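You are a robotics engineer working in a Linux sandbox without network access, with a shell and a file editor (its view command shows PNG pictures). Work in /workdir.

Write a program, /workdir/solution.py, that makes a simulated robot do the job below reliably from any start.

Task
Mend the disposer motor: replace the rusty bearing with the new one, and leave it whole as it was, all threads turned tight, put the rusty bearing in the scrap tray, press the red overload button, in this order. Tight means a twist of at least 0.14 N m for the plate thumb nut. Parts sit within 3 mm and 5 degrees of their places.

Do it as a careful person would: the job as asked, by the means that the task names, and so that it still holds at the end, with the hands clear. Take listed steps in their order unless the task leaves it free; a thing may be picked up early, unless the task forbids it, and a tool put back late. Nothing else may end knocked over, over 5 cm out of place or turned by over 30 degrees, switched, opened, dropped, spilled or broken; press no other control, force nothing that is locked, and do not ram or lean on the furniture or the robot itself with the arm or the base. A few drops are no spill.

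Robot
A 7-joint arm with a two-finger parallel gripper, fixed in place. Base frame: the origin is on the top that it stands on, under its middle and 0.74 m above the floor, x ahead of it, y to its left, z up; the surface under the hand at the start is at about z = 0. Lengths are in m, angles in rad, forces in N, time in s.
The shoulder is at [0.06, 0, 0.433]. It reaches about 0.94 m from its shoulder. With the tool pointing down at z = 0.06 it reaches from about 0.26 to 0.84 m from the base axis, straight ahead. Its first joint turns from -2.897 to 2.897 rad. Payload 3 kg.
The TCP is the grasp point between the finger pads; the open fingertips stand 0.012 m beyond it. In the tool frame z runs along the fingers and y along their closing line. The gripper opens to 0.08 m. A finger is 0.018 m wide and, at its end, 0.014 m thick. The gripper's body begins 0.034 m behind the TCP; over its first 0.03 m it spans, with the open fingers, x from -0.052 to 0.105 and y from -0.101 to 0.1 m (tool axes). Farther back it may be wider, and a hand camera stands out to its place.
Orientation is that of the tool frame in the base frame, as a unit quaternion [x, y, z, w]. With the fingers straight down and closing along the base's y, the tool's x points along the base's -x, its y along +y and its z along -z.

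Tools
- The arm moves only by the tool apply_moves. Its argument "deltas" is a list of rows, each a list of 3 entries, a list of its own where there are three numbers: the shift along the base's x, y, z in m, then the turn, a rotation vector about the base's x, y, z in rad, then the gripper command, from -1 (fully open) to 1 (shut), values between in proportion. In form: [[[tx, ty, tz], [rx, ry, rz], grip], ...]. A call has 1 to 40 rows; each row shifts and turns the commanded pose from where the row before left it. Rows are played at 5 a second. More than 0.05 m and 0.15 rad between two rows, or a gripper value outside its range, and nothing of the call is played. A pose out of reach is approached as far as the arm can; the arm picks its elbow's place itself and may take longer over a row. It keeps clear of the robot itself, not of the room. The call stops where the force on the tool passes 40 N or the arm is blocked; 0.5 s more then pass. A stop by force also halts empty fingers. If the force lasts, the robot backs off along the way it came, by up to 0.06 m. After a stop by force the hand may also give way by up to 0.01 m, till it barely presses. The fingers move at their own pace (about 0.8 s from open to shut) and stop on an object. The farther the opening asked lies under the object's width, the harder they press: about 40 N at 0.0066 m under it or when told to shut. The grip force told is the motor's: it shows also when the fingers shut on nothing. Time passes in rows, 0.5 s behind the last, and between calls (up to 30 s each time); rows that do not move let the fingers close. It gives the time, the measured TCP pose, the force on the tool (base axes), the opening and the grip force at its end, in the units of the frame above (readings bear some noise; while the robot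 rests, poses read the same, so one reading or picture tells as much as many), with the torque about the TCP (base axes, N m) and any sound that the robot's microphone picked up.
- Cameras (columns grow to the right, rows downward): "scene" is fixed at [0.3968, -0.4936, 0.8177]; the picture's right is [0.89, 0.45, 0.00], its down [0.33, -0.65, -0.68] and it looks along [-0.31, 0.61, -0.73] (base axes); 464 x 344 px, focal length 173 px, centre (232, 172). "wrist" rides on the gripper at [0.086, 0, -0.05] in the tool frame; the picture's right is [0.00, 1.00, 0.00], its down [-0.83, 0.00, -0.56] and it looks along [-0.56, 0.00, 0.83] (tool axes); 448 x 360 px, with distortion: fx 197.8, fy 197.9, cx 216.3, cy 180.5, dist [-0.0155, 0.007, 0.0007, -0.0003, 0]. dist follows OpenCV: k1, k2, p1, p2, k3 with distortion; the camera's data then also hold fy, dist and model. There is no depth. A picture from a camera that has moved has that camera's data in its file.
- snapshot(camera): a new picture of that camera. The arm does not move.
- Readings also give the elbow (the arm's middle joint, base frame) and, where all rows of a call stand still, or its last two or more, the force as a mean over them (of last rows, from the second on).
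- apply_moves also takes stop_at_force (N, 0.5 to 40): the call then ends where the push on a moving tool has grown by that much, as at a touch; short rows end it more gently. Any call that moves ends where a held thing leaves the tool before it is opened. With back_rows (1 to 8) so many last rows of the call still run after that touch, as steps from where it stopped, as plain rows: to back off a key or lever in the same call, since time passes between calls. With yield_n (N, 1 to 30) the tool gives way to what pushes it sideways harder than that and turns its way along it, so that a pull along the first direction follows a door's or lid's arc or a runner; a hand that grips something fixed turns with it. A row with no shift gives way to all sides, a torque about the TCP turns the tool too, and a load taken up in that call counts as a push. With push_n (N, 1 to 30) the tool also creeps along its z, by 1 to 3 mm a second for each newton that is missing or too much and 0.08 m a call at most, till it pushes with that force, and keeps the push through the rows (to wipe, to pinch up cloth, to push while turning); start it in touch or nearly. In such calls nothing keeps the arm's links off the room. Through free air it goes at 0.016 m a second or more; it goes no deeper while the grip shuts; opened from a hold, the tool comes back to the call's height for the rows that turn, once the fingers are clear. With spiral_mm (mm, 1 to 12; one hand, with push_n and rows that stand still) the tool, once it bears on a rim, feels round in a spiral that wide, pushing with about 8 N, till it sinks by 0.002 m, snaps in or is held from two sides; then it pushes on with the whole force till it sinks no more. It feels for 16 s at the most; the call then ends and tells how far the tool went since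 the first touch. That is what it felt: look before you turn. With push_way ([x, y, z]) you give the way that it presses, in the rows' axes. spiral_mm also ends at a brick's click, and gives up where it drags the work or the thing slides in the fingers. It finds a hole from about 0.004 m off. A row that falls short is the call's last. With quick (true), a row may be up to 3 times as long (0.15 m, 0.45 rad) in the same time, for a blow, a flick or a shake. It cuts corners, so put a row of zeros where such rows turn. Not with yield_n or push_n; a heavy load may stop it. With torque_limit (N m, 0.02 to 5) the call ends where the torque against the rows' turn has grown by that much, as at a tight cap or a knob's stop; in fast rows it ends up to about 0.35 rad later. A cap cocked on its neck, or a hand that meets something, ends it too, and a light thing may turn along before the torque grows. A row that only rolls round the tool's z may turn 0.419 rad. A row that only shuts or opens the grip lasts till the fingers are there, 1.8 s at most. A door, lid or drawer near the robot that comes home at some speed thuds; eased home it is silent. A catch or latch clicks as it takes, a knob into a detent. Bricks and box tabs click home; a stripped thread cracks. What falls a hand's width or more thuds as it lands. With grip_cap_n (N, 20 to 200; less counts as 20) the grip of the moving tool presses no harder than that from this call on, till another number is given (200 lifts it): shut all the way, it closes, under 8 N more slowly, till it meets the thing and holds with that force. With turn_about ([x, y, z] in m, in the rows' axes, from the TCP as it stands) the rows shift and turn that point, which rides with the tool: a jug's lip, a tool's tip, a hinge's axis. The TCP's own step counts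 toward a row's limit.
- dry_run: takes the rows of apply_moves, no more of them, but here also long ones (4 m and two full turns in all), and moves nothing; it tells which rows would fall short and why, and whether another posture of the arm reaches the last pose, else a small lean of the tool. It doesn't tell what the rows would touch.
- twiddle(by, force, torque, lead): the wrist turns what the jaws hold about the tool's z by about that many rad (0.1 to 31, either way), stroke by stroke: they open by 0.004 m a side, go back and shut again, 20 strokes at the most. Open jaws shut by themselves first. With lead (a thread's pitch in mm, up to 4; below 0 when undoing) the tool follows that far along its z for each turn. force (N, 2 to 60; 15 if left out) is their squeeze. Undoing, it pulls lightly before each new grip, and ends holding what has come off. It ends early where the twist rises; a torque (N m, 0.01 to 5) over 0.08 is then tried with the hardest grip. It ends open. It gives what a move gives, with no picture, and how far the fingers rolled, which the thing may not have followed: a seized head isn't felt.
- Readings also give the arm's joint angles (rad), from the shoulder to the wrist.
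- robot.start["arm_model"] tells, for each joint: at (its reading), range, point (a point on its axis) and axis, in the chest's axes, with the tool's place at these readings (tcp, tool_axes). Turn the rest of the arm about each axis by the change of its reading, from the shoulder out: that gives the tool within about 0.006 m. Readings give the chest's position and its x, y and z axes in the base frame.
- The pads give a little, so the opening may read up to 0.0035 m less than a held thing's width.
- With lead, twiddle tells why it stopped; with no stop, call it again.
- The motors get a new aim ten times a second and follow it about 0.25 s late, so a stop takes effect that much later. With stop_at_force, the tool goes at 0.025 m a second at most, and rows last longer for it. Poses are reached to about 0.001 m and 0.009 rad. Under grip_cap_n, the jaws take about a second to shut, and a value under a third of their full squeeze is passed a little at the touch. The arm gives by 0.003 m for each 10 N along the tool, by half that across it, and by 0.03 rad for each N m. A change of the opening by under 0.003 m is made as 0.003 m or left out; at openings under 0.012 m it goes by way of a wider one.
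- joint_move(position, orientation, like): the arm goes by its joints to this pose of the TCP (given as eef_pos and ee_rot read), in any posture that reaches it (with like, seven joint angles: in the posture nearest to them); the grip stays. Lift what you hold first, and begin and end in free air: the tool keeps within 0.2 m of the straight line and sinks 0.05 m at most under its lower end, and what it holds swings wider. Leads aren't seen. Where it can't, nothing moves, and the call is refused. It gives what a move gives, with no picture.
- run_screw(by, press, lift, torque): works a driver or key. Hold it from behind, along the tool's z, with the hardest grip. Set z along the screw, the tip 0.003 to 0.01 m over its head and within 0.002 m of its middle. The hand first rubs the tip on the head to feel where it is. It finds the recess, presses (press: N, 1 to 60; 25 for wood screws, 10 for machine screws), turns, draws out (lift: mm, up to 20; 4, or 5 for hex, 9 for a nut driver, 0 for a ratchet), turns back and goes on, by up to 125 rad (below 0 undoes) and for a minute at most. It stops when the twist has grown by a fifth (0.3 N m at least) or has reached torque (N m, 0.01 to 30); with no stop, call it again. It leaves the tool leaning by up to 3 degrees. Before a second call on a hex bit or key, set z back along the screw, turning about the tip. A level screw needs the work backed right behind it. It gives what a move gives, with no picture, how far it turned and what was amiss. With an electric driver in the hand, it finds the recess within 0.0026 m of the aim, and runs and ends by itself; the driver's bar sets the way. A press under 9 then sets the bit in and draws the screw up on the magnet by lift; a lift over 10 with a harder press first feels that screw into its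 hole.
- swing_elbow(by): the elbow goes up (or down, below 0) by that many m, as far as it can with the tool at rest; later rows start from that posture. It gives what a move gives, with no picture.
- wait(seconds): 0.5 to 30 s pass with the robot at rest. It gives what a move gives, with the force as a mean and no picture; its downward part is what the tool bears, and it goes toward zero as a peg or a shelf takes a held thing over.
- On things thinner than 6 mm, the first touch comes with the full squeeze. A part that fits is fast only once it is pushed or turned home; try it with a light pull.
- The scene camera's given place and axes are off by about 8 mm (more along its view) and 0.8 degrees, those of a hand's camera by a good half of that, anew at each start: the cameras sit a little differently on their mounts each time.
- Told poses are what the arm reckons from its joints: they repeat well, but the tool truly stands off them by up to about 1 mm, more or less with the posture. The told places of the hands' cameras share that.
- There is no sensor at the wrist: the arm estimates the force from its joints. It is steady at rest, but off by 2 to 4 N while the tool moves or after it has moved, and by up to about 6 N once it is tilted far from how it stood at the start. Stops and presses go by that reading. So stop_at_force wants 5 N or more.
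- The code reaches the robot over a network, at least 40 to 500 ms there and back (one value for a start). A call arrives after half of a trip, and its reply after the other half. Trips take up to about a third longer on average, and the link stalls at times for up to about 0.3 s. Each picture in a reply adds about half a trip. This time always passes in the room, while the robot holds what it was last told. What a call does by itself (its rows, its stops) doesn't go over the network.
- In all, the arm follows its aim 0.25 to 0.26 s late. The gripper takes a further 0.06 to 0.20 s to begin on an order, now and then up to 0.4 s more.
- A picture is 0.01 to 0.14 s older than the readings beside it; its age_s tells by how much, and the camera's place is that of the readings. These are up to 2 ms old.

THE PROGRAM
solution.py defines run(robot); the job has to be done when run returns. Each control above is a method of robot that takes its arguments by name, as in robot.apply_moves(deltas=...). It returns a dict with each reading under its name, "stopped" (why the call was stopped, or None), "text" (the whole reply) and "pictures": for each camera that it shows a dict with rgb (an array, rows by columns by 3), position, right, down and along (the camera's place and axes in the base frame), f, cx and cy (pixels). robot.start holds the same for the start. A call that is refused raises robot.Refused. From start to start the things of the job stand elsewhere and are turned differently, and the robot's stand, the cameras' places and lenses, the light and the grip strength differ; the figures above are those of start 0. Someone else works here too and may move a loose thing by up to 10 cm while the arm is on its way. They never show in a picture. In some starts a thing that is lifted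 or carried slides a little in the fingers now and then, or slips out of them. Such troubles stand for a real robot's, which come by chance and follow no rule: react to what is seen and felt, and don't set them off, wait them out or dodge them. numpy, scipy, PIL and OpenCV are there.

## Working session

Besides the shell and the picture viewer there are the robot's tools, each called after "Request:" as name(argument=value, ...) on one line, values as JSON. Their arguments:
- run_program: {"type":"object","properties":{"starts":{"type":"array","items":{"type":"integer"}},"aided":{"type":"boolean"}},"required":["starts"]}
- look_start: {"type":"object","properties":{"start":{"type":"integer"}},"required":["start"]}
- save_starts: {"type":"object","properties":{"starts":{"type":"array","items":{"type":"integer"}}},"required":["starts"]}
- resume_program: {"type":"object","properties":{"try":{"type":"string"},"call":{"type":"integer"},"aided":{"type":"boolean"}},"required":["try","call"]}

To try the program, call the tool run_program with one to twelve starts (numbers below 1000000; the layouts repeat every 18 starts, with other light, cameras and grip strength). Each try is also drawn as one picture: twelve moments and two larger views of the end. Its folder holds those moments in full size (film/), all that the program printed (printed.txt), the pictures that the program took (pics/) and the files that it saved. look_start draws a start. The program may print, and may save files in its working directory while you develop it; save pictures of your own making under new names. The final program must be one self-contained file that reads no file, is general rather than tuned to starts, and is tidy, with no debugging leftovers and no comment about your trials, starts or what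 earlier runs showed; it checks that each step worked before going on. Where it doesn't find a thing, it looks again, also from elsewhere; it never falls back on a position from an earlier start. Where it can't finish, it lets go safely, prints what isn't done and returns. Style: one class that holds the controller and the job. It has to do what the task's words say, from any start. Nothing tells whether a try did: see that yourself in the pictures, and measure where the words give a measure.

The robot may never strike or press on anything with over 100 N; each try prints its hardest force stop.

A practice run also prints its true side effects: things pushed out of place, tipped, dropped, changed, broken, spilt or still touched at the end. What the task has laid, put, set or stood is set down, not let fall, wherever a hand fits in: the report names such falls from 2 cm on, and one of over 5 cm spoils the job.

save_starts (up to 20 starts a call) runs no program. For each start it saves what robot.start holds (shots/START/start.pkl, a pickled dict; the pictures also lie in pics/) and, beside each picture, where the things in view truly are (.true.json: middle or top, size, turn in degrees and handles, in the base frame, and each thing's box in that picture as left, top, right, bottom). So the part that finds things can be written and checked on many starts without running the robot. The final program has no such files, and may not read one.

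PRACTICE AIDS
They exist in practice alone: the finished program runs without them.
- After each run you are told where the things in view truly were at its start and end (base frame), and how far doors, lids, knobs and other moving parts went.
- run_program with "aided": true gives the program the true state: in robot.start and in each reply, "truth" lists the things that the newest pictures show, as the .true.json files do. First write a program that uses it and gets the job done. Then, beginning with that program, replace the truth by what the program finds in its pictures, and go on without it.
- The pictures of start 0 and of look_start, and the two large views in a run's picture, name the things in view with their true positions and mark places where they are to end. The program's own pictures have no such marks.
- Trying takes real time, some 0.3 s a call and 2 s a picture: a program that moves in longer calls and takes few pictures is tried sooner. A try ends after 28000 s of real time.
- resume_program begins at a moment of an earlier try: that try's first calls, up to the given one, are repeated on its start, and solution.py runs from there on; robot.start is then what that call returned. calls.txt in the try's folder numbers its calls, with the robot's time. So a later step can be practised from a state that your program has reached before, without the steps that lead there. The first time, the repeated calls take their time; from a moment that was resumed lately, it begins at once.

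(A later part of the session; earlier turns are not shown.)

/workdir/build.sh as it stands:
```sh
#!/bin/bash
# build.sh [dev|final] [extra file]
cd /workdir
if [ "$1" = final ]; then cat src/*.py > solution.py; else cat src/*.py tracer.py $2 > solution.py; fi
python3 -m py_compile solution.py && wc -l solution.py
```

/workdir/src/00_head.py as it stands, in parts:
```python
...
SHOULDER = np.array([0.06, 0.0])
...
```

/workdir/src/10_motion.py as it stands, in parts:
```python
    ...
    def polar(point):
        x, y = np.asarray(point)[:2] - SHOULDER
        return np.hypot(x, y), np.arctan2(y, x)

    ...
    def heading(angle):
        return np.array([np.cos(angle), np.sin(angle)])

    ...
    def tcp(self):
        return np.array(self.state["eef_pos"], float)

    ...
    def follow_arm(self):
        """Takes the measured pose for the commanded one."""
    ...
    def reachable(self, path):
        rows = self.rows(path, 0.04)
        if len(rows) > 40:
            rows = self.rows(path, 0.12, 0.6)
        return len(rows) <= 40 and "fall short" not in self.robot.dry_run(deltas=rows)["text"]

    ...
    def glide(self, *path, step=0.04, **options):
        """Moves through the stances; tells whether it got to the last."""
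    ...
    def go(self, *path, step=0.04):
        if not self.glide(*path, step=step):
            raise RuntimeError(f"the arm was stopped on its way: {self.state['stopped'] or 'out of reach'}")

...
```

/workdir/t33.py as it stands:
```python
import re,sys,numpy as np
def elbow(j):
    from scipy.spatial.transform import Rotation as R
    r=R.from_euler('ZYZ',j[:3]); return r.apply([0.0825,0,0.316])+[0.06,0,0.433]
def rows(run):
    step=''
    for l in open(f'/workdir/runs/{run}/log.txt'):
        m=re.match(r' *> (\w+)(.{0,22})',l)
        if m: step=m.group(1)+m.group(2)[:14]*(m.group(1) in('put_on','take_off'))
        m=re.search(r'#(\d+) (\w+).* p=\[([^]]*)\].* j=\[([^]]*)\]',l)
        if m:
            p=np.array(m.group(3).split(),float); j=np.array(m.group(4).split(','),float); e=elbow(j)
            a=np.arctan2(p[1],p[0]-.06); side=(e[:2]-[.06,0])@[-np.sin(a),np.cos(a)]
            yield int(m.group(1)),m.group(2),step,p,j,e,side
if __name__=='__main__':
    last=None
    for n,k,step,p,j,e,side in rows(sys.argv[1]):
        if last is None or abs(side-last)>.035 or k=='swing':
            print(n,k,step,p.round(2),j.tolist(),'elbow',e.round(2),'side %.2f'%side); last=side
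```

Request:
run_program(starts=[0,1,2,3,4,7,8,9,10,12,13,14], aided=true)

```text
start 0: the program ran to its end; ended at 86 s after 97 calls; force stops 0; side effects: none; picture: runs/029_start0/film.png
truly, at the start (base frame, m): jammed disposer motor middle [0.482, 0.182, 0.083], turned -43.0 degrees; new bearing middle [0.244, 0.137, 0.01], turned -11.0 degrees; motor end plate middle [0.482, 0.182, 0.16], turned -43.0 degrees; plate thumb nut middle [0.432, 0.228, 0.16], turned -43.0 degrees; plate thumb nut middle [0.533, 0.135, 0.16], turned -43.0 degrees; jam scrap top [0.708, 0.22, 0.004], turned 19.0 degrees; red overload button middle [0.469, 0.123, 0.153], slid to -0.0 (shut 0.0, open 0.004); grinding chamber leaflet middle [0.615, 0.578, 0.813], turned 0.0 degrees
truly, at the end (base frame, m): jammed disposer motor middle [0.482, 0.182, 0.083], turned -43.0 degrees; new bearing middle [0.523, -0.027, 0.006], turned 12.0 degrees; motor end plate middle [0.482, 0.182, 0.16], turned -43.0 degrees; plate thumb nut middle [0.432, 0.228, 0.16], turned -43.0 degrees; plate thumb nut middle [0.533, 0.135, 0.16], turned -43.0 degrees; jam scrap top [0.708, 0.22, 0.004], turned 19.0 degrees; scrap tray middle [0.708, 0.22, 0.011], turned 19.0 degrees; spare bearing tray middle [0.244, 0.137, 0.006], turned -11.0 degrees
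truly, parts that move: red overload button slides from 0 (shut) to 4 (open) mm: -0 at the start, -0 to -0 on the way, -0 at the end

start 1: the program ran to its end; ended at 108 s after 95 calls; force stops 0; side effects: none; picture: runs/029_start1/film.png
truly, at the start (base frame, m): jammed disposer motor middle [0.46, 0.064, 0.083], turned -6.0 degrees; new bearing middle [0.256, 0.088, 0.01], turned 1.0 degrees; motor end plate middle [0.46, 0.064, 0.16], turned -6.0 degrees; plate thumb nut middle [0.391, 0.071, 0.16], turned -6.0 degrees; plate thumb nut middle [0.528, 0.057, 0.16], turned -6.0 degrees; jam scrap top [0.665, 0.113, 0.004], turned -21.0 degrees; red overload button middle [0.484, 0.009, 0.153], slid to -0.0 (shut 0.0, open 0.004)
truly, at the end (base frame, m): jammed disposer motor middle [0.46, 0.064, 0.083], turned -6.0 degrees; new bearing middle [0.547, -0.128, 0.006], turned -21.0 degrees; motor end plate middle [0.46, 0.064, 0.16], turned -6.0 degrees; plate thumb nut middle [0.391, 0.071, 0.16], turned -6.0 degrees; jam scrap top [0.665, 0.113, 0.004], turned -21.0 degrees; red overload button middle [0.484, 0.009, 0.153], slid to -0.0 (shut 0.0, open 0.004); scrap tray middle [0.665, 0.113, 0.011], turned -21.0 degrees; spare bearing tray middle [0.256, 0.088, 0.006], turned 1.0 degrees
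truly, parts that move: red overload button slides from 0 (shut) to 4 (open) mm: -0 at the start, -0 to -0 on the way, -0 at the end

start 2: the program ran to its end; ended at 107 s after 60 calls; force stops 0; side effects: none; picture: runs/029_start2/film.png
truly, at the start (base frame, m): jammed disposer motor middle [0.272, 0.494, 0.083], turned 55.0 degrees; new bearing middle [0.057, 0.248, 0.01], turned 36.0 degrees; motor end plate middle [0.272, 0.494, 0.16], turned 55.0 degrees; plate thumb nut middle [0.232, 0.438, 0.16], turned 55.0 degrees; plate thumb nut middle [0.312, 0.55, 0.16], turned 55.0 degrees; jam scrap top [0.371, 0.698, 0.004], turned 66.0 degrees
truly, at the end (base frame, m): jammed disposer motor middle [0.272, 0.494, 0.083], turned 55.0 degrees; new bearing middle [0.433, 0.351, 0.006], turned 7.0 degrees; motor end plate middle [0.272, 0.494, 0.16], turned 55.0 degrees; plate thumb nut middle [0.232, 0.438, 0.16], turned 55.0 degrees; plate thumb nut middle [0.312, 0.55, 0.16], turned 55.0 degrees; jam scrap top [0.371, 0.698, 0.004], turned 66.0 degrees; scrap tray middle [0.371, 0.698, 0.011], turned 66.0 degrees; spare bearing tray middle [0.057, 0.248, 0.006], turned 36.0 degrees
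truly, parts that move: red overload button slides from 0 (shut) to 4 (open) mm: -0 at the start, -0 to -0 on the way, -0 at the end

start 3: the program ran to its end; ended at 90 s after 82 calls; force stops 0; side effects: none; picture: runs/029_start3/film.png
truly, at the start (base frame, m): jammed disposer motor middle [0.48, 0.222, 0.083], turned -4.0 degrees; new bearing middle [0.219, 0.144, 0.01], turned 2.0 degrees; motor end plate middle [0.48, 0.222, 0.16], turned -4.0 degrees; plate thumb nut middle [0.411, 0.226, 0.16], turned -4.0 degrees; plate thumb nut middle [0.549, 0.217, 0.16], turned -4.0 degrees; jam scrap top [0.713, 0.228, 0.004], turned -20.0 degrees; red overload button middle [0.507, 0.168, 0.153], slid to -0.0 (shut 0.0, open 0.004)
truly, at the end (base frame, m): jammed disposer motor middle [0.48, 0.222, 0.083], turned -4.0 degrees; new bearing middle [0.656, 0.103, 0.006], turned -102.0 degrees; motor end plate middle [0.48, 0.222, 0.16], turned -4.0 degrees; plate thumb nut middle [0.549, 0.217, 0.16], turned -4.0 degrees; jam scrap top [0.713, 0.228, 0.004], turned -20.0 degrees; scrap tray middle [0.713, 0.228, 0.011], turned -20.0 degrees; disposer motor leaflet middle [0.735, 0.458, 0.133], turned -6.0 degrees
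truly, parts that move: red overload button slides from 0 (shut) to 4 (open) mm: -0 at the start, -0 to -0 on the way, -0 at the end

start 4: the program ran to its end; ended at 49 s after 35 calls; force stops 0; side effects: jam bearing is still touched; picture: runs/029_start4/film.png
truly, at the start (base frame, m): jammed disposer motor middle [0.183, 0.42, 0.083], turned 59.0 degrees; new bearing middle [-0.057, 0.262, 0.01], turned 17.0 degrees; motor end plate middle [0.183, 0.42, 0.16], turned 59.0 degrees; plate thumb nut middle [0.148, 0.361, 0.16], turned 59.0 degrees; plate thumb nut middle [0.219, 0.479, 0.16], turned 59.0 degrees; jam scrap top [0.348, 0.56, 0.004], turned 64.0 degrees; blue work t-shirt middle [-0.159, 0.515, 0.04], its own corners (two of the hem, then the upper outer ends) [[-0.084, 0.425, 0.002], [-0.18, 0.51, 0.002], [-0.015, 0.518, 0.002], [-0.158, 0.414, 0.001]], the middle of its top edge [-0.237, 0.626, 0.005], 13% lying open; grinding chamber leaflet middle [-0.081, 0.738, 0.813], turned 45.0 degrees
truly, at the end (base frame, m): jammed disposer motor middle [0.183, 0.42, 0.083], turned 59.0 degrees; new bearing middle [-0.073, 0.286, 0.279], turned 17.0 degrees; motor end plate middle [0.183, 0.42, 0.16], turned 59.0 degrees; plate thumb nut middle [0.148, 0.361, 0.16], turned 59.0 degrees; plate thumb nut middle [0.219, 0.479, 0.16], turned 59.0 degrees; jam scrap top [0.348, 0.56, 0.004], turned 64.0 degrees; spare bearing tray middle [-0.057, 0.262, 0.006], turned 17.0 degrees; blue work t-shirt middle [-0.159, 0.515, 0.04], its own corners (two of the hem, then the upper outer ends) [[-0.084, 0.425, 0.002], [-0.18, 0.51, 0.002], [-0.015, 0.518, 0.002], [-0.158, 0.414, 0.001]], the middle of its top edge [-0.237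, 0.626, 0.005], 13% lying open
truly, parts that move: red overload button slides from 0 (shut) to 4 (open) mm: -0 at the start, -0 to -0 on the way, -0 at the end
EXC Refused('it found no way there; nothing moved')

start 7: the program ran to its end; ended at 107 s after 80 calls; force stops 0; side effects: jam bearing is still touched; picture: runs/029_start7/film.png
truly, at the start (base frame, m): jammed disposer motor middle [0.505, 0.115, 0.083], turned -5.0 degrees; new bearing middle [0.284, 0.132, 0.01], turned -34.0 degrees; motor end plate middle [0.505, 0.115, 0.16], turned -5.0 degrees; plate thumb nut middle [0.436, 0.12, 0.16], turned -5.0 degrees; plate thumb nut middle [0.574, 0.109, 0.16], turned -5.0 degrees; jam scrap top [0.779, 0.049, 0.004], turned 31.0 degrees; red overload button middle [0.531, 0.06, 0.153], slid to -0.0 (shut 0.0, open 0.004)
truly, at the end (base frame, m): jammed disposer motor middle [0.505, 0.115, 0.083], turned -5.0 degrees; new bearing middle [0.331, 0.161, 0.281], turned -32.0 degrees; motor end plate middle [0.505, 0.115, 0.16], turned -5.0 degrees; plate thumb nut middle [0.436, 0.12, 0.16], turned -5.0 degrees; jam scrap top [0.779, 0.049, 0.004], turned 31.0 degrees; spare bearing tray middle [0.284, 0.132, 0.006], turned -34.0 degrees; blue work t-shirt middle [0.402, 0.377, 0.04], its own corners (two of the hem, then the upper outer ends) [[0.392, 0.26, 0.002], [0.383, 0.388, 0.002], [0.506, 0.276, 0.002], [0.331, 0.304, 0.001]], the middle of its top edge [0.426, 0.51, 0.005], 13% lying open
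truly, parts that move: red overload button slides from 0 (shut) to 4 (open) mm: -0 at the start, -0 to -0 on the way, -0 at the end
EXC Refused('it found no way there; nothing moved')

start 8: the program ran to its end; ended at 91 s after 97 calls; force stops 0; side effects: none; picture: runs/029_start8/film.png
truly, at the start (base frame, m): jammed disposer motor middle [0.523, 0.099, 0.083], turned -55.0 degrees; new bearing middle [0.239, 0.109, 0.01], turned -17.0 degrees; motor end plate middle [0.523, 0.099, 0.16], turned -55.0 degrees; plate thumb nut middle [0.483, 0.155, 0.16], turned -55.0 degrees; plate thumb nut middle [0.563, 0.043, 0.16], turned -55.0 degrees; jam scrap top [0.753, 0.209, 0.004], turned 5.0 degrees; red overload button middle [0.498, 0.044, 0.153], slid to -0.0 (shut 0.0, open 0.004)
truly, at the end (base frame, m): jammed disposer motor middle [0.523, 0.099, 0.083], turned -55.0 degrees; new bearing middle [0.587, -0.102, 0.006], turned -57.0 degrees; motor end plate middle [0.523, 0.099, 0.16], turned -55.0 degrees; plate thumb nut middle [0.563, 0.043, 0.16], turned -55.0 degrees; jam scrap top [0.753, 0.209, 0.004], turned 5.0 degrees; scrap tray middle [0.753, 0.209, 0.011], turned 5.0 degrees
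truly, parts that move: red overload button slides from 0 (shut) to 4 (open) mm: -0 at the start, -0 to -0 on the way, -0 at the end

start 9: the program ran to its end; ended at 55 s after 36 calls; force stops 0; side effects: jam bearing is still touched; picture: runs/029_start9/film.png
truly, at the start (base frame, m): jammed disposer motor middle [0.411, -0.142, 0.083], turned -64.0 degrees; new bearing middle [0.3, 0.056, 0.01], turned -16.0 degrees; motor end plate middle [0.411, -0.142, 0.16], turned -64.0 degrees; plate thumb nut middle [0.381, -0.08, 0.16], turned -64.0 degrees; plate thumb nut middle [0.442, -0.203, 0.16], turned -64.0 degrees; jam scrap top [0.627, -0.295, 0.004], turned -14.0 degrees; red overload button middle [0.378, -0.191, 0.153], slid to -0.0 (shut 0.0, open 0.004)
truly, at the end (base frame, m): jammed disposer motor middle [0.411, -0.142, 0.083], turned -64.0 degrees; new bearing middle [0.366, 0.075, 0.282], turned -16.0 degrees; motor end plate middle [0.411, -0.142, 0.16], turned -64.0 degrees; jam scrap top [0.627, -0.295, 0.004], turned -14.0 degrees; spare bearing tray middle [0.3, 0.056, 0.006], turned -16.0 degrees; blue work t-shirt middle [0.551, 0.124, 0.04], its own corners (two of the hem, then the upper outer ends) [[0.461, 0.048, 0.002], [0.545, 0.145, 0.002], [0.553, -0.021, 0.002], [0.449, 0.122, 0.001]], the middle of its top edge [0.662, 0.202, 0.005], 13% lying open
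truly, parts that move: red overload button slides from 0 (shut) to 4 (open) mm: -0 at the start, -0 to -0 on the way, -0 at the end
EXC Refused('it found no way there; nothing moved')

start 10: the program ran to its end; ended at 46 s after 43 calls; force stops 0; side effects: none; picture: runs/029_start10/film.png
truly, at the start (base frame, m): jammed disposer motor middle [0.399, 0.15, 0.083], turned -6.0 degrees; new bearing middle [0.204, 0.156, 0.01], turned -4.0 degrees; motor end plate middle [0.399, 0.15, 0.16], turned -6.0 degrees; plate thumb nut middle [0.33, 0.157, 0.16], turned -6.0 degrees; plate thumb nut middle [0.467, 0.143, 0.16], turned -6.0 degrees; jam scrap top [0.629, 0.212, 0.004], turned -47.0 degrees; red overload button middle [0.423, 0.095, 0.153], slid to -0.0 (shut 0.0, open 0.004)
truly, at the end (base frame, m): jammed disposer motor middle [0.399, 0.15, 0.083], turned -6.0 degrees; new bearing middle [0.204, 0.156, 0.01], turned -4.0 degrees; motor end plate middle [0.399, 0.15, 0.16], turned -6.0 degrees; plate thumb nut middle [0.33, 0.157, 0.16], turned -6.0 degrees; jam scrap top [0.629, 0.212, 0.004], turned -47.0 degrees; spare bearing tray middle [0.204, 0.156, 0.006], turned -4.0 degrees; blue work t-shirt middle [0.352, 0.427, 0.04], its own corners (two of the hem, then the upper outer ends) [[0.342, 0.31, 0.002], [0.333, 0.438, 0.002], [0.456, 0.326, 0.002], [0.281, 0.354, 0.001]], the middle of its top edge [0.376, 0.56, 0.005], 13% lying open; scrap tray middle [0.629, 0.212, 0.011], turned -47.0 degrees
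truly, parts that move: red overload button slides from 0 (shut) to 4 (open) mm: -0 at the start, -0 to -0 on the way, -0 at the end
EXC RuntimeError('the hand finds no way down to the place')

start 12: the program ran to its end; ended at 101 s after 87 calls; force stops 0; side effects: none; picture: runs/029_start12/film.png
truly, at the start (base frame, m): jammed disposer motor middle [0.493, 0.15, 0.083], turned -37.0 degrees; new bearing middle [0.204, 0.082, 0.01], turned -17.0 degrees; motor end plate middle [0.493, 0.15, 0.16], turned -37.0 degrees; plate thumb nut middle [0.438, 0.191, 0.16], turned -37.0 degrees; plate thumb nut middle [0.548, 0.108, 0.16], turned -37.0 degrees; jam scrap top [0.77, 0.13, 0.004], turned 36.0 degrees; red overload button middle [0.486, 0.09, 0.153], slid to -0.0 (shut 0.0, open 0.004)
truly, at the end (base frame, m): jammed disposer motor middle [0.493, 0.15, 0.083], turned -37.0 degrees; new bearing middle [0.509, -0.065, 0.006], turned -24.0 degrees; motor end plate middle [0.493, 0.15, 0.16], turned -37.0 degrees; plate thumb nut middle [0.548, 0.108, 0.16], turned -37.0 degrees; red overload button middle [0.486, 0.09, 0.153], slid to -0.0 (shut 0.0, open 0.004); scrap tray middle [0.77, 0.13, 0.011], turned 36.0 degrees; spare bearing tray middle [0.204, 0.082, 0.006], turned -17.0 degrees
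truly, parts that move: red overload button slides from 0 (shut) to 4 (open) mm: -0 at the start, -0 to -0 on the way, -0 at the end

start 13: the program ran to its end; ended at 94 s after 55 calls; force stops 0; side effects: none; picture: runs/029_start13/film.png
truly, at the start (base frame, m): jammed disposer motor middle [0.407, 0.145, 0.083], turned 2.0 degrees; new bearing middle [0.198, 0.175, 0.01], turned 3.0 degrees; motor end plate middle [0.407, 0.145, 0.16], turned 2.0 degrees; plate thumb nut middle [0.338, 0.143, 0.16], turned 2.0 degrees; plate thumb nut middle [0.476, 0.148, 0.16], turned 2.0 degrees; jam scrap top [0.65, 0.169, 0.004], turned 8.0 degrees; red overload button middle [0.438, 0.095, 0.153], slid to -0.0 (shut 0.0, open 0.004); grinding chamber leaflet middle [0.465, 0.579, 0.813], turned 0.0 degrees
truly, at the end (base frame, m): jammed disposer motor middle [0.407, 0.145, 0.083], turned 2.0 degrees; new bearing middle [0.454, -0.063, 0.006], turned -140.0 degrees; motor end plate middle [0.407, 0.145, 0.16], turned 2.0 degrees; plate thumb nut middle [0.476, 0.148, 0.16], turned 2.0 degrees; jam scrap top [0.65, 0.169, 0.004], turned 8.0 degrees; red overload button middle [0.438, 0.095, 0.153], slid to -0.0 (shut 0.0, open 0.004); scrap tray middle [0.65, 0.169, 0.011], turned 8.0 degrees; spare bearing tray middle [0.198, 0.175, 0.006], turned 3.0 degrees
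truly, parts that move: red overload button slides from 0 (shut) to 4 (open) mm: -0 at the start, -0 to -0 on the way, -0 at the end

start 14: the program ran to its end; ended at 90 s after 64 calls; force stops 0; side effects: none; picture: runs/029_start14/film.png
truly, at the start (base frame, m): jammed disposer motor middle [0.516, 0.197, 0.083], turned 19.0 degrees; new bearing middle [0.191, 0.181, 0.01], turned 28.0 degrees; motor end plate middle [0.516, 0.197, 0.16], turned 19.0 degrees; plate thumb nut middle [0.451, 0.174, 0.16], turned 19.0 degrees; plate thumb nut middle [0.582, 0.22, 0.16], turned 19.0 degrees; jam scrap top [0.774, 0.2, 0.004], turned -38.0 degrees; red overload button middle [0.562, 0.158, 0.153], slid to -0.0 (shut 0.0, open 0.004)
truly, at the end (base frame, m): jammed disposer motor middle [0.516, 0.197, 0.083], turned 19.0 degrees; new bearing middle [0.676, 0.054, 0.006], turned -92.0 degrees; motor end plate middle [0.516, 0.197, 0.16], turned 19.0 degrees; plate thumb nut middle [0.582, 0.22, 0.16], turned 19.0 degrees; jam scrap top [0.774, 0.2, 0.004], turned -38.0 degrees; red overload button middle [0.562, 0.158, 0.153], slid to -0.0 (shut 0.0, open 0.004); scrap tray middle [0.774, 0.2, 0.011], turned -38.0 degrees; disposer motor leaflet middle [0.742, 0.468, 0.133], turned 1.0 degrees
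truly, parts that move: red overload button slides from 0 (shut) to 4 (open) mm: -0 at the start, -0 to -0 on the way, -0 at the end
```

```bash
cd /workdir && cat > t36.py <<'E'
import sys,re
from t33 import rows
for run in sys.argv[1:]:
    print('==',run); on=False; last=None
    for n,k,step,p,j,e,side in rows(run):
        if step.startswith('take_up'): on=True
        if on and (k=='joint' or last is None or abs(side-last)>.06):
            print(' ',n,k[:2],p.round(2).tolist(),j.tolist(),e.round(2).tolist(),'%.2f'%side); last=side
E
python3 t36.py 029_start{0,1,2,3,4,7,9,10,13} | sed 's/, /,/g'; grep -h "< go_down" runs/029_start*/log.txt | head -30
```

```text
== 029_start0
  18 ap [0.5,0.14,0.25] [0.0,0.1,0.3,2.5,-0.0,0.5,-3.1] [0.17,0.02,0.74] -0.01
  23 ap [0.31,0.19,0.29] [0.3,-0.5,0.4,3.0,0.3,0.7,-2.4] [-0.03,0.01,0.75] 0.06
  24 jo [0.31,0.19,0.29] [-1.5,1.0,1.9,2.9,-1.1,1.1,-1.4] [0.16,-0.25,0.63] -0.25
  25 ap [0.31,0.19,0.22] [-1.4,0.4,1.8,2.9,-0.9,0.5,-1.5] [0.16,-0.09,0.73] -0.13
  68 ap [0.31,0.19,0.21] [-1.5,0.2,2.1,2.8,-0.3,0.7,0.2] [0.13,-0.02,0.75] -0.06
  70 jo [0.31,0.19,0.29] [-1.4,0.8,2.0,2.7,-0.7,1.2,0.5] [0.17,-0.19,0.68] -0.21
  73 ap [0.24,0.14,0.08] [-1.7,-0.4,2.8,2.9,1.2,0.3,-0.9] [0.11,0.19,0.69] 0.12
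  78 ap [0.24,0.14,0.02] [-1.5,-0.8,2.6,2.7,1.7,0.5,-1.2] [0.08,0.28,0.6] 0.21
  86 jo [0.31,0.19,0.29] [0.6,-0.3,0.0,2.8,-0.0,0.9,-0.0] [0.05,-0.01,0.76] 0.00
  92 ap [0.52,-0.03,0.06] [0.3,0.7,-0.3,2.3,-0.2,0.3,-0.8] [0.32,0.05,0.62] 0.07
== 029_start1
  18 ap [0.47,0.02,0.25] [-0.2,-0.1,0.2,2.7,0.0,0.5,-3.2] [0.11,0.01,0.76] 0.00
  23 ap [0.35,0.13,0.29] [0.0,-0.5,0.5,3.0,0.4,0.7,-2.3] [-0.03,0.04,0.75] 0.07
  24 jo [0.35,0.13,0.29] [-1.6,1.1,1.9,2.9,-1.1,1.2,-1.3] [0.13,-0.27,0.6] -0.28
  25 ap [0.35,0.13,0.22] [-1.7,0.4,1.8,2.9,-0.9,0.5,-1.5] [0.13,-0.12,0.73] -0.13
  68 ap [0.35,0.13,0.21] [-1.8,0.2,2.1,2.8,-0.3,0.7,0.1] [0.12,-0.04,0.75] -0.06
  70 jo [0.35,0.13,0.29] [-1.6,0.7,2.0,2.7,-0.7,1.1,0.5] [0.13,-0.18,0.7] -0.19
  73 ap [0.26,0.09,0.08] [-2.0,-0.4,2.8,2.9,1.2,0.2,-0.9] [0.17,0.17,0.69] 0.11
  78 ap [0.26,0.09,0.02] [-1.8,-0.8,2.7,2.7,1.7,0.5,-1.3] [0.16,0.26,0.6] 0.20
  84 jo [0.35,0.13,0.29] [0.4,-0.3,0.1,2.8,0.0,0.9,-0.1] [0.04,0.0,0.76] 0.01
  90 ap [0.55,-0.13,0.06] [0.1,0.7,-0.3,2.1,0.2,0.6,-0.5] [0.32,0.0,0.62] 0.07
== 029_start2
  18 ap [0.32,0.48,0.25] [0.5,0.3,0.6,2.2,-0.3,0.6,-2.9] [0.18,0.12,0.71] -0.05
  21 ap [0.05,0.32,0.29] [0.8,-0.3,0.9,2.7,0.3,1.1,-3.3] [-0.02,0.01,0.75] 0.08
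  22 jo [0.05,0.32,0.29] [-0.5,0.5,2.0,2.7,-0.4,1.2,-2.7] [0.2,0.01,0.73] -0.14
  23 ap [0.05,0.32,0.21] [-0.1,0.2,1.6,2.7,-0.3,0.9,-2.9] [0.13,0.08,0.74] -0.07
  31 ap [0.05,0.32,0.21] [-0.8,-0.2,2.4,2.5,0.1,1.2,-0.2] [0.01,0.13,0.73] 0.04
  33 jo [0.05,0.32,0.29] [-1.3,0.0,2.9,2.5,-0.1,1.4,-0.0] [0.06,0.08,0.75] 0.00
  36 ap [0.06,0.25,0.09] [-1.0,-0.5,2.7,2.6,0.3,0.8,-0.3] [-0.03,0.2,0.67] 0.08
  48 ap [0.05,0.32,0.29] [-0.7,0.0,2.3,2.5,-0.1,1.4,-0.0] [0.06,0.08,0.75] 0.00
  49 jo [0.06,0.32,0.29] [1.2,-0.0,0.4,2.5,-0.0,1.4,-0.1] [0.06,0.08,0.75] 0.00
== 029_start3
  18 ap [0.5,0.18,0.25] [-0.6,0.2,1.0,2.5,-0.3,0.6,-2.9] [0.19,-0.0,0.73] -0.05
  32 ap [0.29,0.21,0.22] [-0.2,-0.3,1.1,2.9,0.7,0.6,-2.9] [0.02,0.08,0.75] 0.09
  34 jo [0.29,0.21,0.29] [-1.4,0.9,1.9,2.8,-0.9,1.1,-1.7] [0.18,-0.21,0.65] -0.24
  55 jo [0.29,0.21,0.29] [-1.4,0.9,1.9,2.8,-0.8,1.0,-1.6] [0.18,-0.21,0.65] -0.24
  58 ap [0.22,0.14,0.08] [-1.3,-0.6,2.4,2.9,1.8,0.6,-3.5] [0.05,0.24,0.66] 0.18
  63 ap [0.22,0.14,0.02] [-1.2,-1.0,2.4,2.8,2.0,1.0,-3.5] [0.0,0.3,0.55] 0.26
  70 ap [0.29,0.21,0.29] [-0.2,-0.6,0.9,2.8,0.8,1.0,-2.7] [-0.06,0.09,0.72] 0.15
  71 jo [0.29,0.21,0.29] [0.5,-0.4,0.2,2.9,0.4,0.8,-2.4] [0.01,-0.01,0.76] 0.03
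== 029_start4
  18 ap [0.23,0.41,0.25] [0.8,0.0,0.4,2.6,-0.0,0.5,-3.1] [0.09,0.08,0.75] 0.00
  20 ap [-0.07,0.28,0.21] [0.1,0.6,1.6,2.8,-0.8,0.8,-2.2] [0.23,0.1,0.7] -0.19
  22 jo [-0.07,0.28,0.29] [-0.1,0.8,1.9,2.8,-0.7,1.1,-2.2] [0.27,0.06,0.67] -0.22
== 029_start7
  28 ap [0.52,0.07,0.25] [-0.8,0.1,0.9,2.5,-0.2,0.6,-3.0] [0.16,-0.01,0.74] -0.03
  31 ap [0.33,0.16,0.22] [-0.4,-0.3,1.2,2.9,0.8,0.5,-1.4] [0.03,0.1,0.74] 0.10
  33 jo [0.33,0.16,0.29] [-1.7,0.8,2.1,2.9,-0.9,0.9,-0.3] [0.11,-0.21,0.68] -0.20
  34 ap [0.33,0.16,0.22] [-1.6,0.4,1.8,2.9,-0.9,0.5,-0.2] [0.14,-0.11,0.73] -0.13
  65 jo [0.33,0.16,0.29] [-1.8,0.9,2.0,2.9,-0.9,0.9,-0.7] [0.08,-0.24,0.66] -0.22
  66 ap [0.33,0.16,0.22] [-1.6,0.4,1.8,3.0,-0.8,0.4,-0.8] [0.14,-0.11,0.73] -0.13
  68 ap [0.28,0.13,0.08] [-1.7,-0.5,2.6,2.8,2.0,0.4,-2.9] [0.13,0.21,0.68] 0.14
  75 ap [0.28,0.13,0.02] [-1.6,-0.8,2.6,2.7,2.2,0.6,-2.9] [0.11,0.27,0.6] 0.21
  78 ap [0.33,0.16,0.22] [-2.3,0.2,2.8,3.0,0.2,0.3,-1.5] [0.09,-0.01,0.76] -0.02
== 029_start9
  18 ap [0.4,-0.18,0.25] [-0.7,-0.1,0.2,2.8,0.0,0.5,-3.1] [0.11,-0.02,0.76] 0.01
  22 ap [0.37,0.08,0.29] [-0.3,-0.6,0.7,2.9,0.6,0.7,-1.2] [-0.04,0.09,0.73] 0.11
  23 jo [0.37,0.08,0.29] [2.6,0.7,-2.2,2.9,0.8,0.9,-1.4] [-0.05,0.14,0.71] 0.16
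  26 ap [0.3,0.06,0.08] [1.6,0.7,-0.8,2.8,2.0,0.5,-2.2] [0.11,0.25,0.64] 0.23
  34 ap [0.37,0.08,0.21] [2.3,0.5,-1.8,2.9,1.0,0.6,-1.5] [0.03,0.15,0.72] 0.16
== 029_start10
  18 ap [0.42,0.11,0.25] [0.5,-0.1,-0.2,2.8,-0.1,0.5,-3.1] [0.11,0.01,0.76] -0.01
  32 jo [0.27,0.23,0.29] [-1.2,1.2,1.9,2.8,-1.1,1.2,-1.3] [0.24,-0.24,0.57] -0.29
  33 ap [0.27,0.23,0.21] [-1.2,0.6,1.7,2.9,-0.9,0.6,-1.4] [0.2,-0.13,0.7] -0.19
== 029_start13
  18 ap [0.42,0.11,0.25] [0.6,-0.1,-0.4,2.8,-0.1,0.5,-3.0] [0.11,-0.0,0.76] -0.02
  24 jo [0.25,0.25,0.29] [-1.2,1.1,1.9,2.8,-1.0,1.2,-1.5] [0.23,-0.22,0.6] -0.27
  25 ap [0.25,0.25,0.22] [-1.1,0.6,1.7,2.9,-1.0,0.7,-1.6] [0.21,-0.11,0.7] -0.19
  34 jo [0.25,0.25,0.29] [-1.2,0.9,1.9,2.8,-0.8,1.1,-1.8] [0.22,-0.19,0.65] -0.24
  37 ap [0.2,0.18,0.08] [0.4,0.4,0.6,3.0,0.8,-0.0,-3.1] [0.21,0.12,0.7] -0.05
  39 ap [0.2,0.17,0.04] [0.3,0.7,0.5,2.9,0.8,-0.2,-3.2] [0.3,0.11,0.63] -0.11
  45 ap [0.25,0.25,0.21] [0.5,-0.1,0.4,2.9,0.4,0.6,-2.7] [0.08,0.05,0.76] 0.01
 < go_down [0.2392 0.1367 0.0197 0.7000 0.2500]
 < go_down [0.5216 -0.0270 0.0154 1.1000 0.2509]
 < go_down [0.2562 0.0888 0.0197 0.5000 0.2500]
 < go_down [0.5471 -0.1282 0.0160 0.1000 0.2484]
 < go_down [0.2032 0.0827 0.0207 0.4000 0.5500]
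 < go_down [0.5100 -0.0657 0.0165 0.3000 0.5492]
 < go_down [0.1956 0.1753 0.0197 3.2000 -0.2500]
 < go_down [0.4548 -0.0629 0.0151 0.7000 -0.2518]
 < go_down [0.1886 0.1813 0.0197 3.1000 -0.2500]
 < go_down [0.6762 0.0530 0.0152 1.0000 -0.2503]
 < go_down [0.0550 0.2483 0.0208 1.7000 0.7000]
 < go_down [0.4326 0.3514 0.0165 1.2000 0.6983]
 < go_down [0.2177 0.1436 0.0197 2.8000 -0.2500]
 < go_down [0.6562 0.1026 0.0161 1.0000 -0.2504]
 < go_down [-0.0613 0.2600 0.0197 4.7000 -0.2500]
 < go_down [0.2837 0.1324 0.0188 1.8000 -0.1200]
 < go_down [0.2388 0.1083 0.0197 0.7000 0.2500]
 < go_down [0.5869 -0.1017 0.0158 0.0000 0.2500]
 < go_down [0.2981 0.0585 0.0178 1.1000 0.0000]
```

```bash
cd /workdir && cp src_v28/* src/ && cat > e9.py <<'E'


def experiment(M):
    xs = {0.482: 0, 0.46: 1, 0.48: 2, 0.505: 3, 0.523: 4, 0.399: 5, 0.493: 6, 0.407: 7, 0.516: 8, 0.563: 9, 0.52: 10, 0.411: 11}
    m = [t for t in M.robot.start["truth"] if t["name"] == "jammed disposer motor"][0]["centre"]
    k = xs[m[0]]
    r = (0.19, 0.21, 0.23, 0.25, 0.27, 0.29)[k % 6]
    flip = k // 6
    az = min(M.polar(m)[1] - 0.85, -0.4)
    out = []
    M.go(np.r_[SHOULDER + 0.45 * M.heading(M.polar(M.aim)[1]), 0.35, M.aim[3:]])
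    yaw = az + 3.0 * flip
    def st(rr, z, lean): return np.r_[SHOULDER + rr * M.heading(az), z, yaw, lean]
    def side():
        e = np.array(M.state["elbow"])
        return (e[:2] - SHOULDER) @ M.heading(az + np.pi / 2)
    M.go(st(0.45, 0.33, 0))
    for tilt in ((0, 0.25, 0.4, 0.55) if not flip else (0.12, 0.25, 0.4)):
        lean = tilt * (1 - 2 * flip)
        for mid in (0.215, 0.12):
            M.glide(st(0.48, 0.3, 0))
            if abs(M.state["joint angles"][2]) > 0.15:
                try:
                    M.state = M.robot.joint_move(position=M.tcp.tolist(), orientation=M.state["ee_rot"], like=[az, 0, 0, 2.3, 0, 0.9, az - yaw])
                    M.follow_arm()
                except M.robot.Refused as e:
                    print("refused", np.round(M.state["joint angles"], 1))
            j0 = M.state["joint angles"][2]
            way = [st(0.315, 0.215, lean), st(r, mid, lean), st(r, 0.085, lean), st(r, 0.025, lean)]
            if not M.reachable(way):
                print(f"r{r} flip{flip} tilt{tilt} mid{mid} unreachable"); continue
            res = []
            for w in way + way[-2::-1]:
                ok = M.glide(w)
                res.append("%+.2f%s" % (side(), "" if ok else "!"))
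                if w is way[-1]: j = M.state["joint angles"]
            print(f"r{r} flip{flip} tilt{tilt} mid{mid} j3_0 {j0:.1f}", *res, np.round(j, 1).tolist(), "j3 end %.1f" % M.state["joint angles"][2])
E
./build.sh dev e9.py
```

```text
1708 solution.py
```

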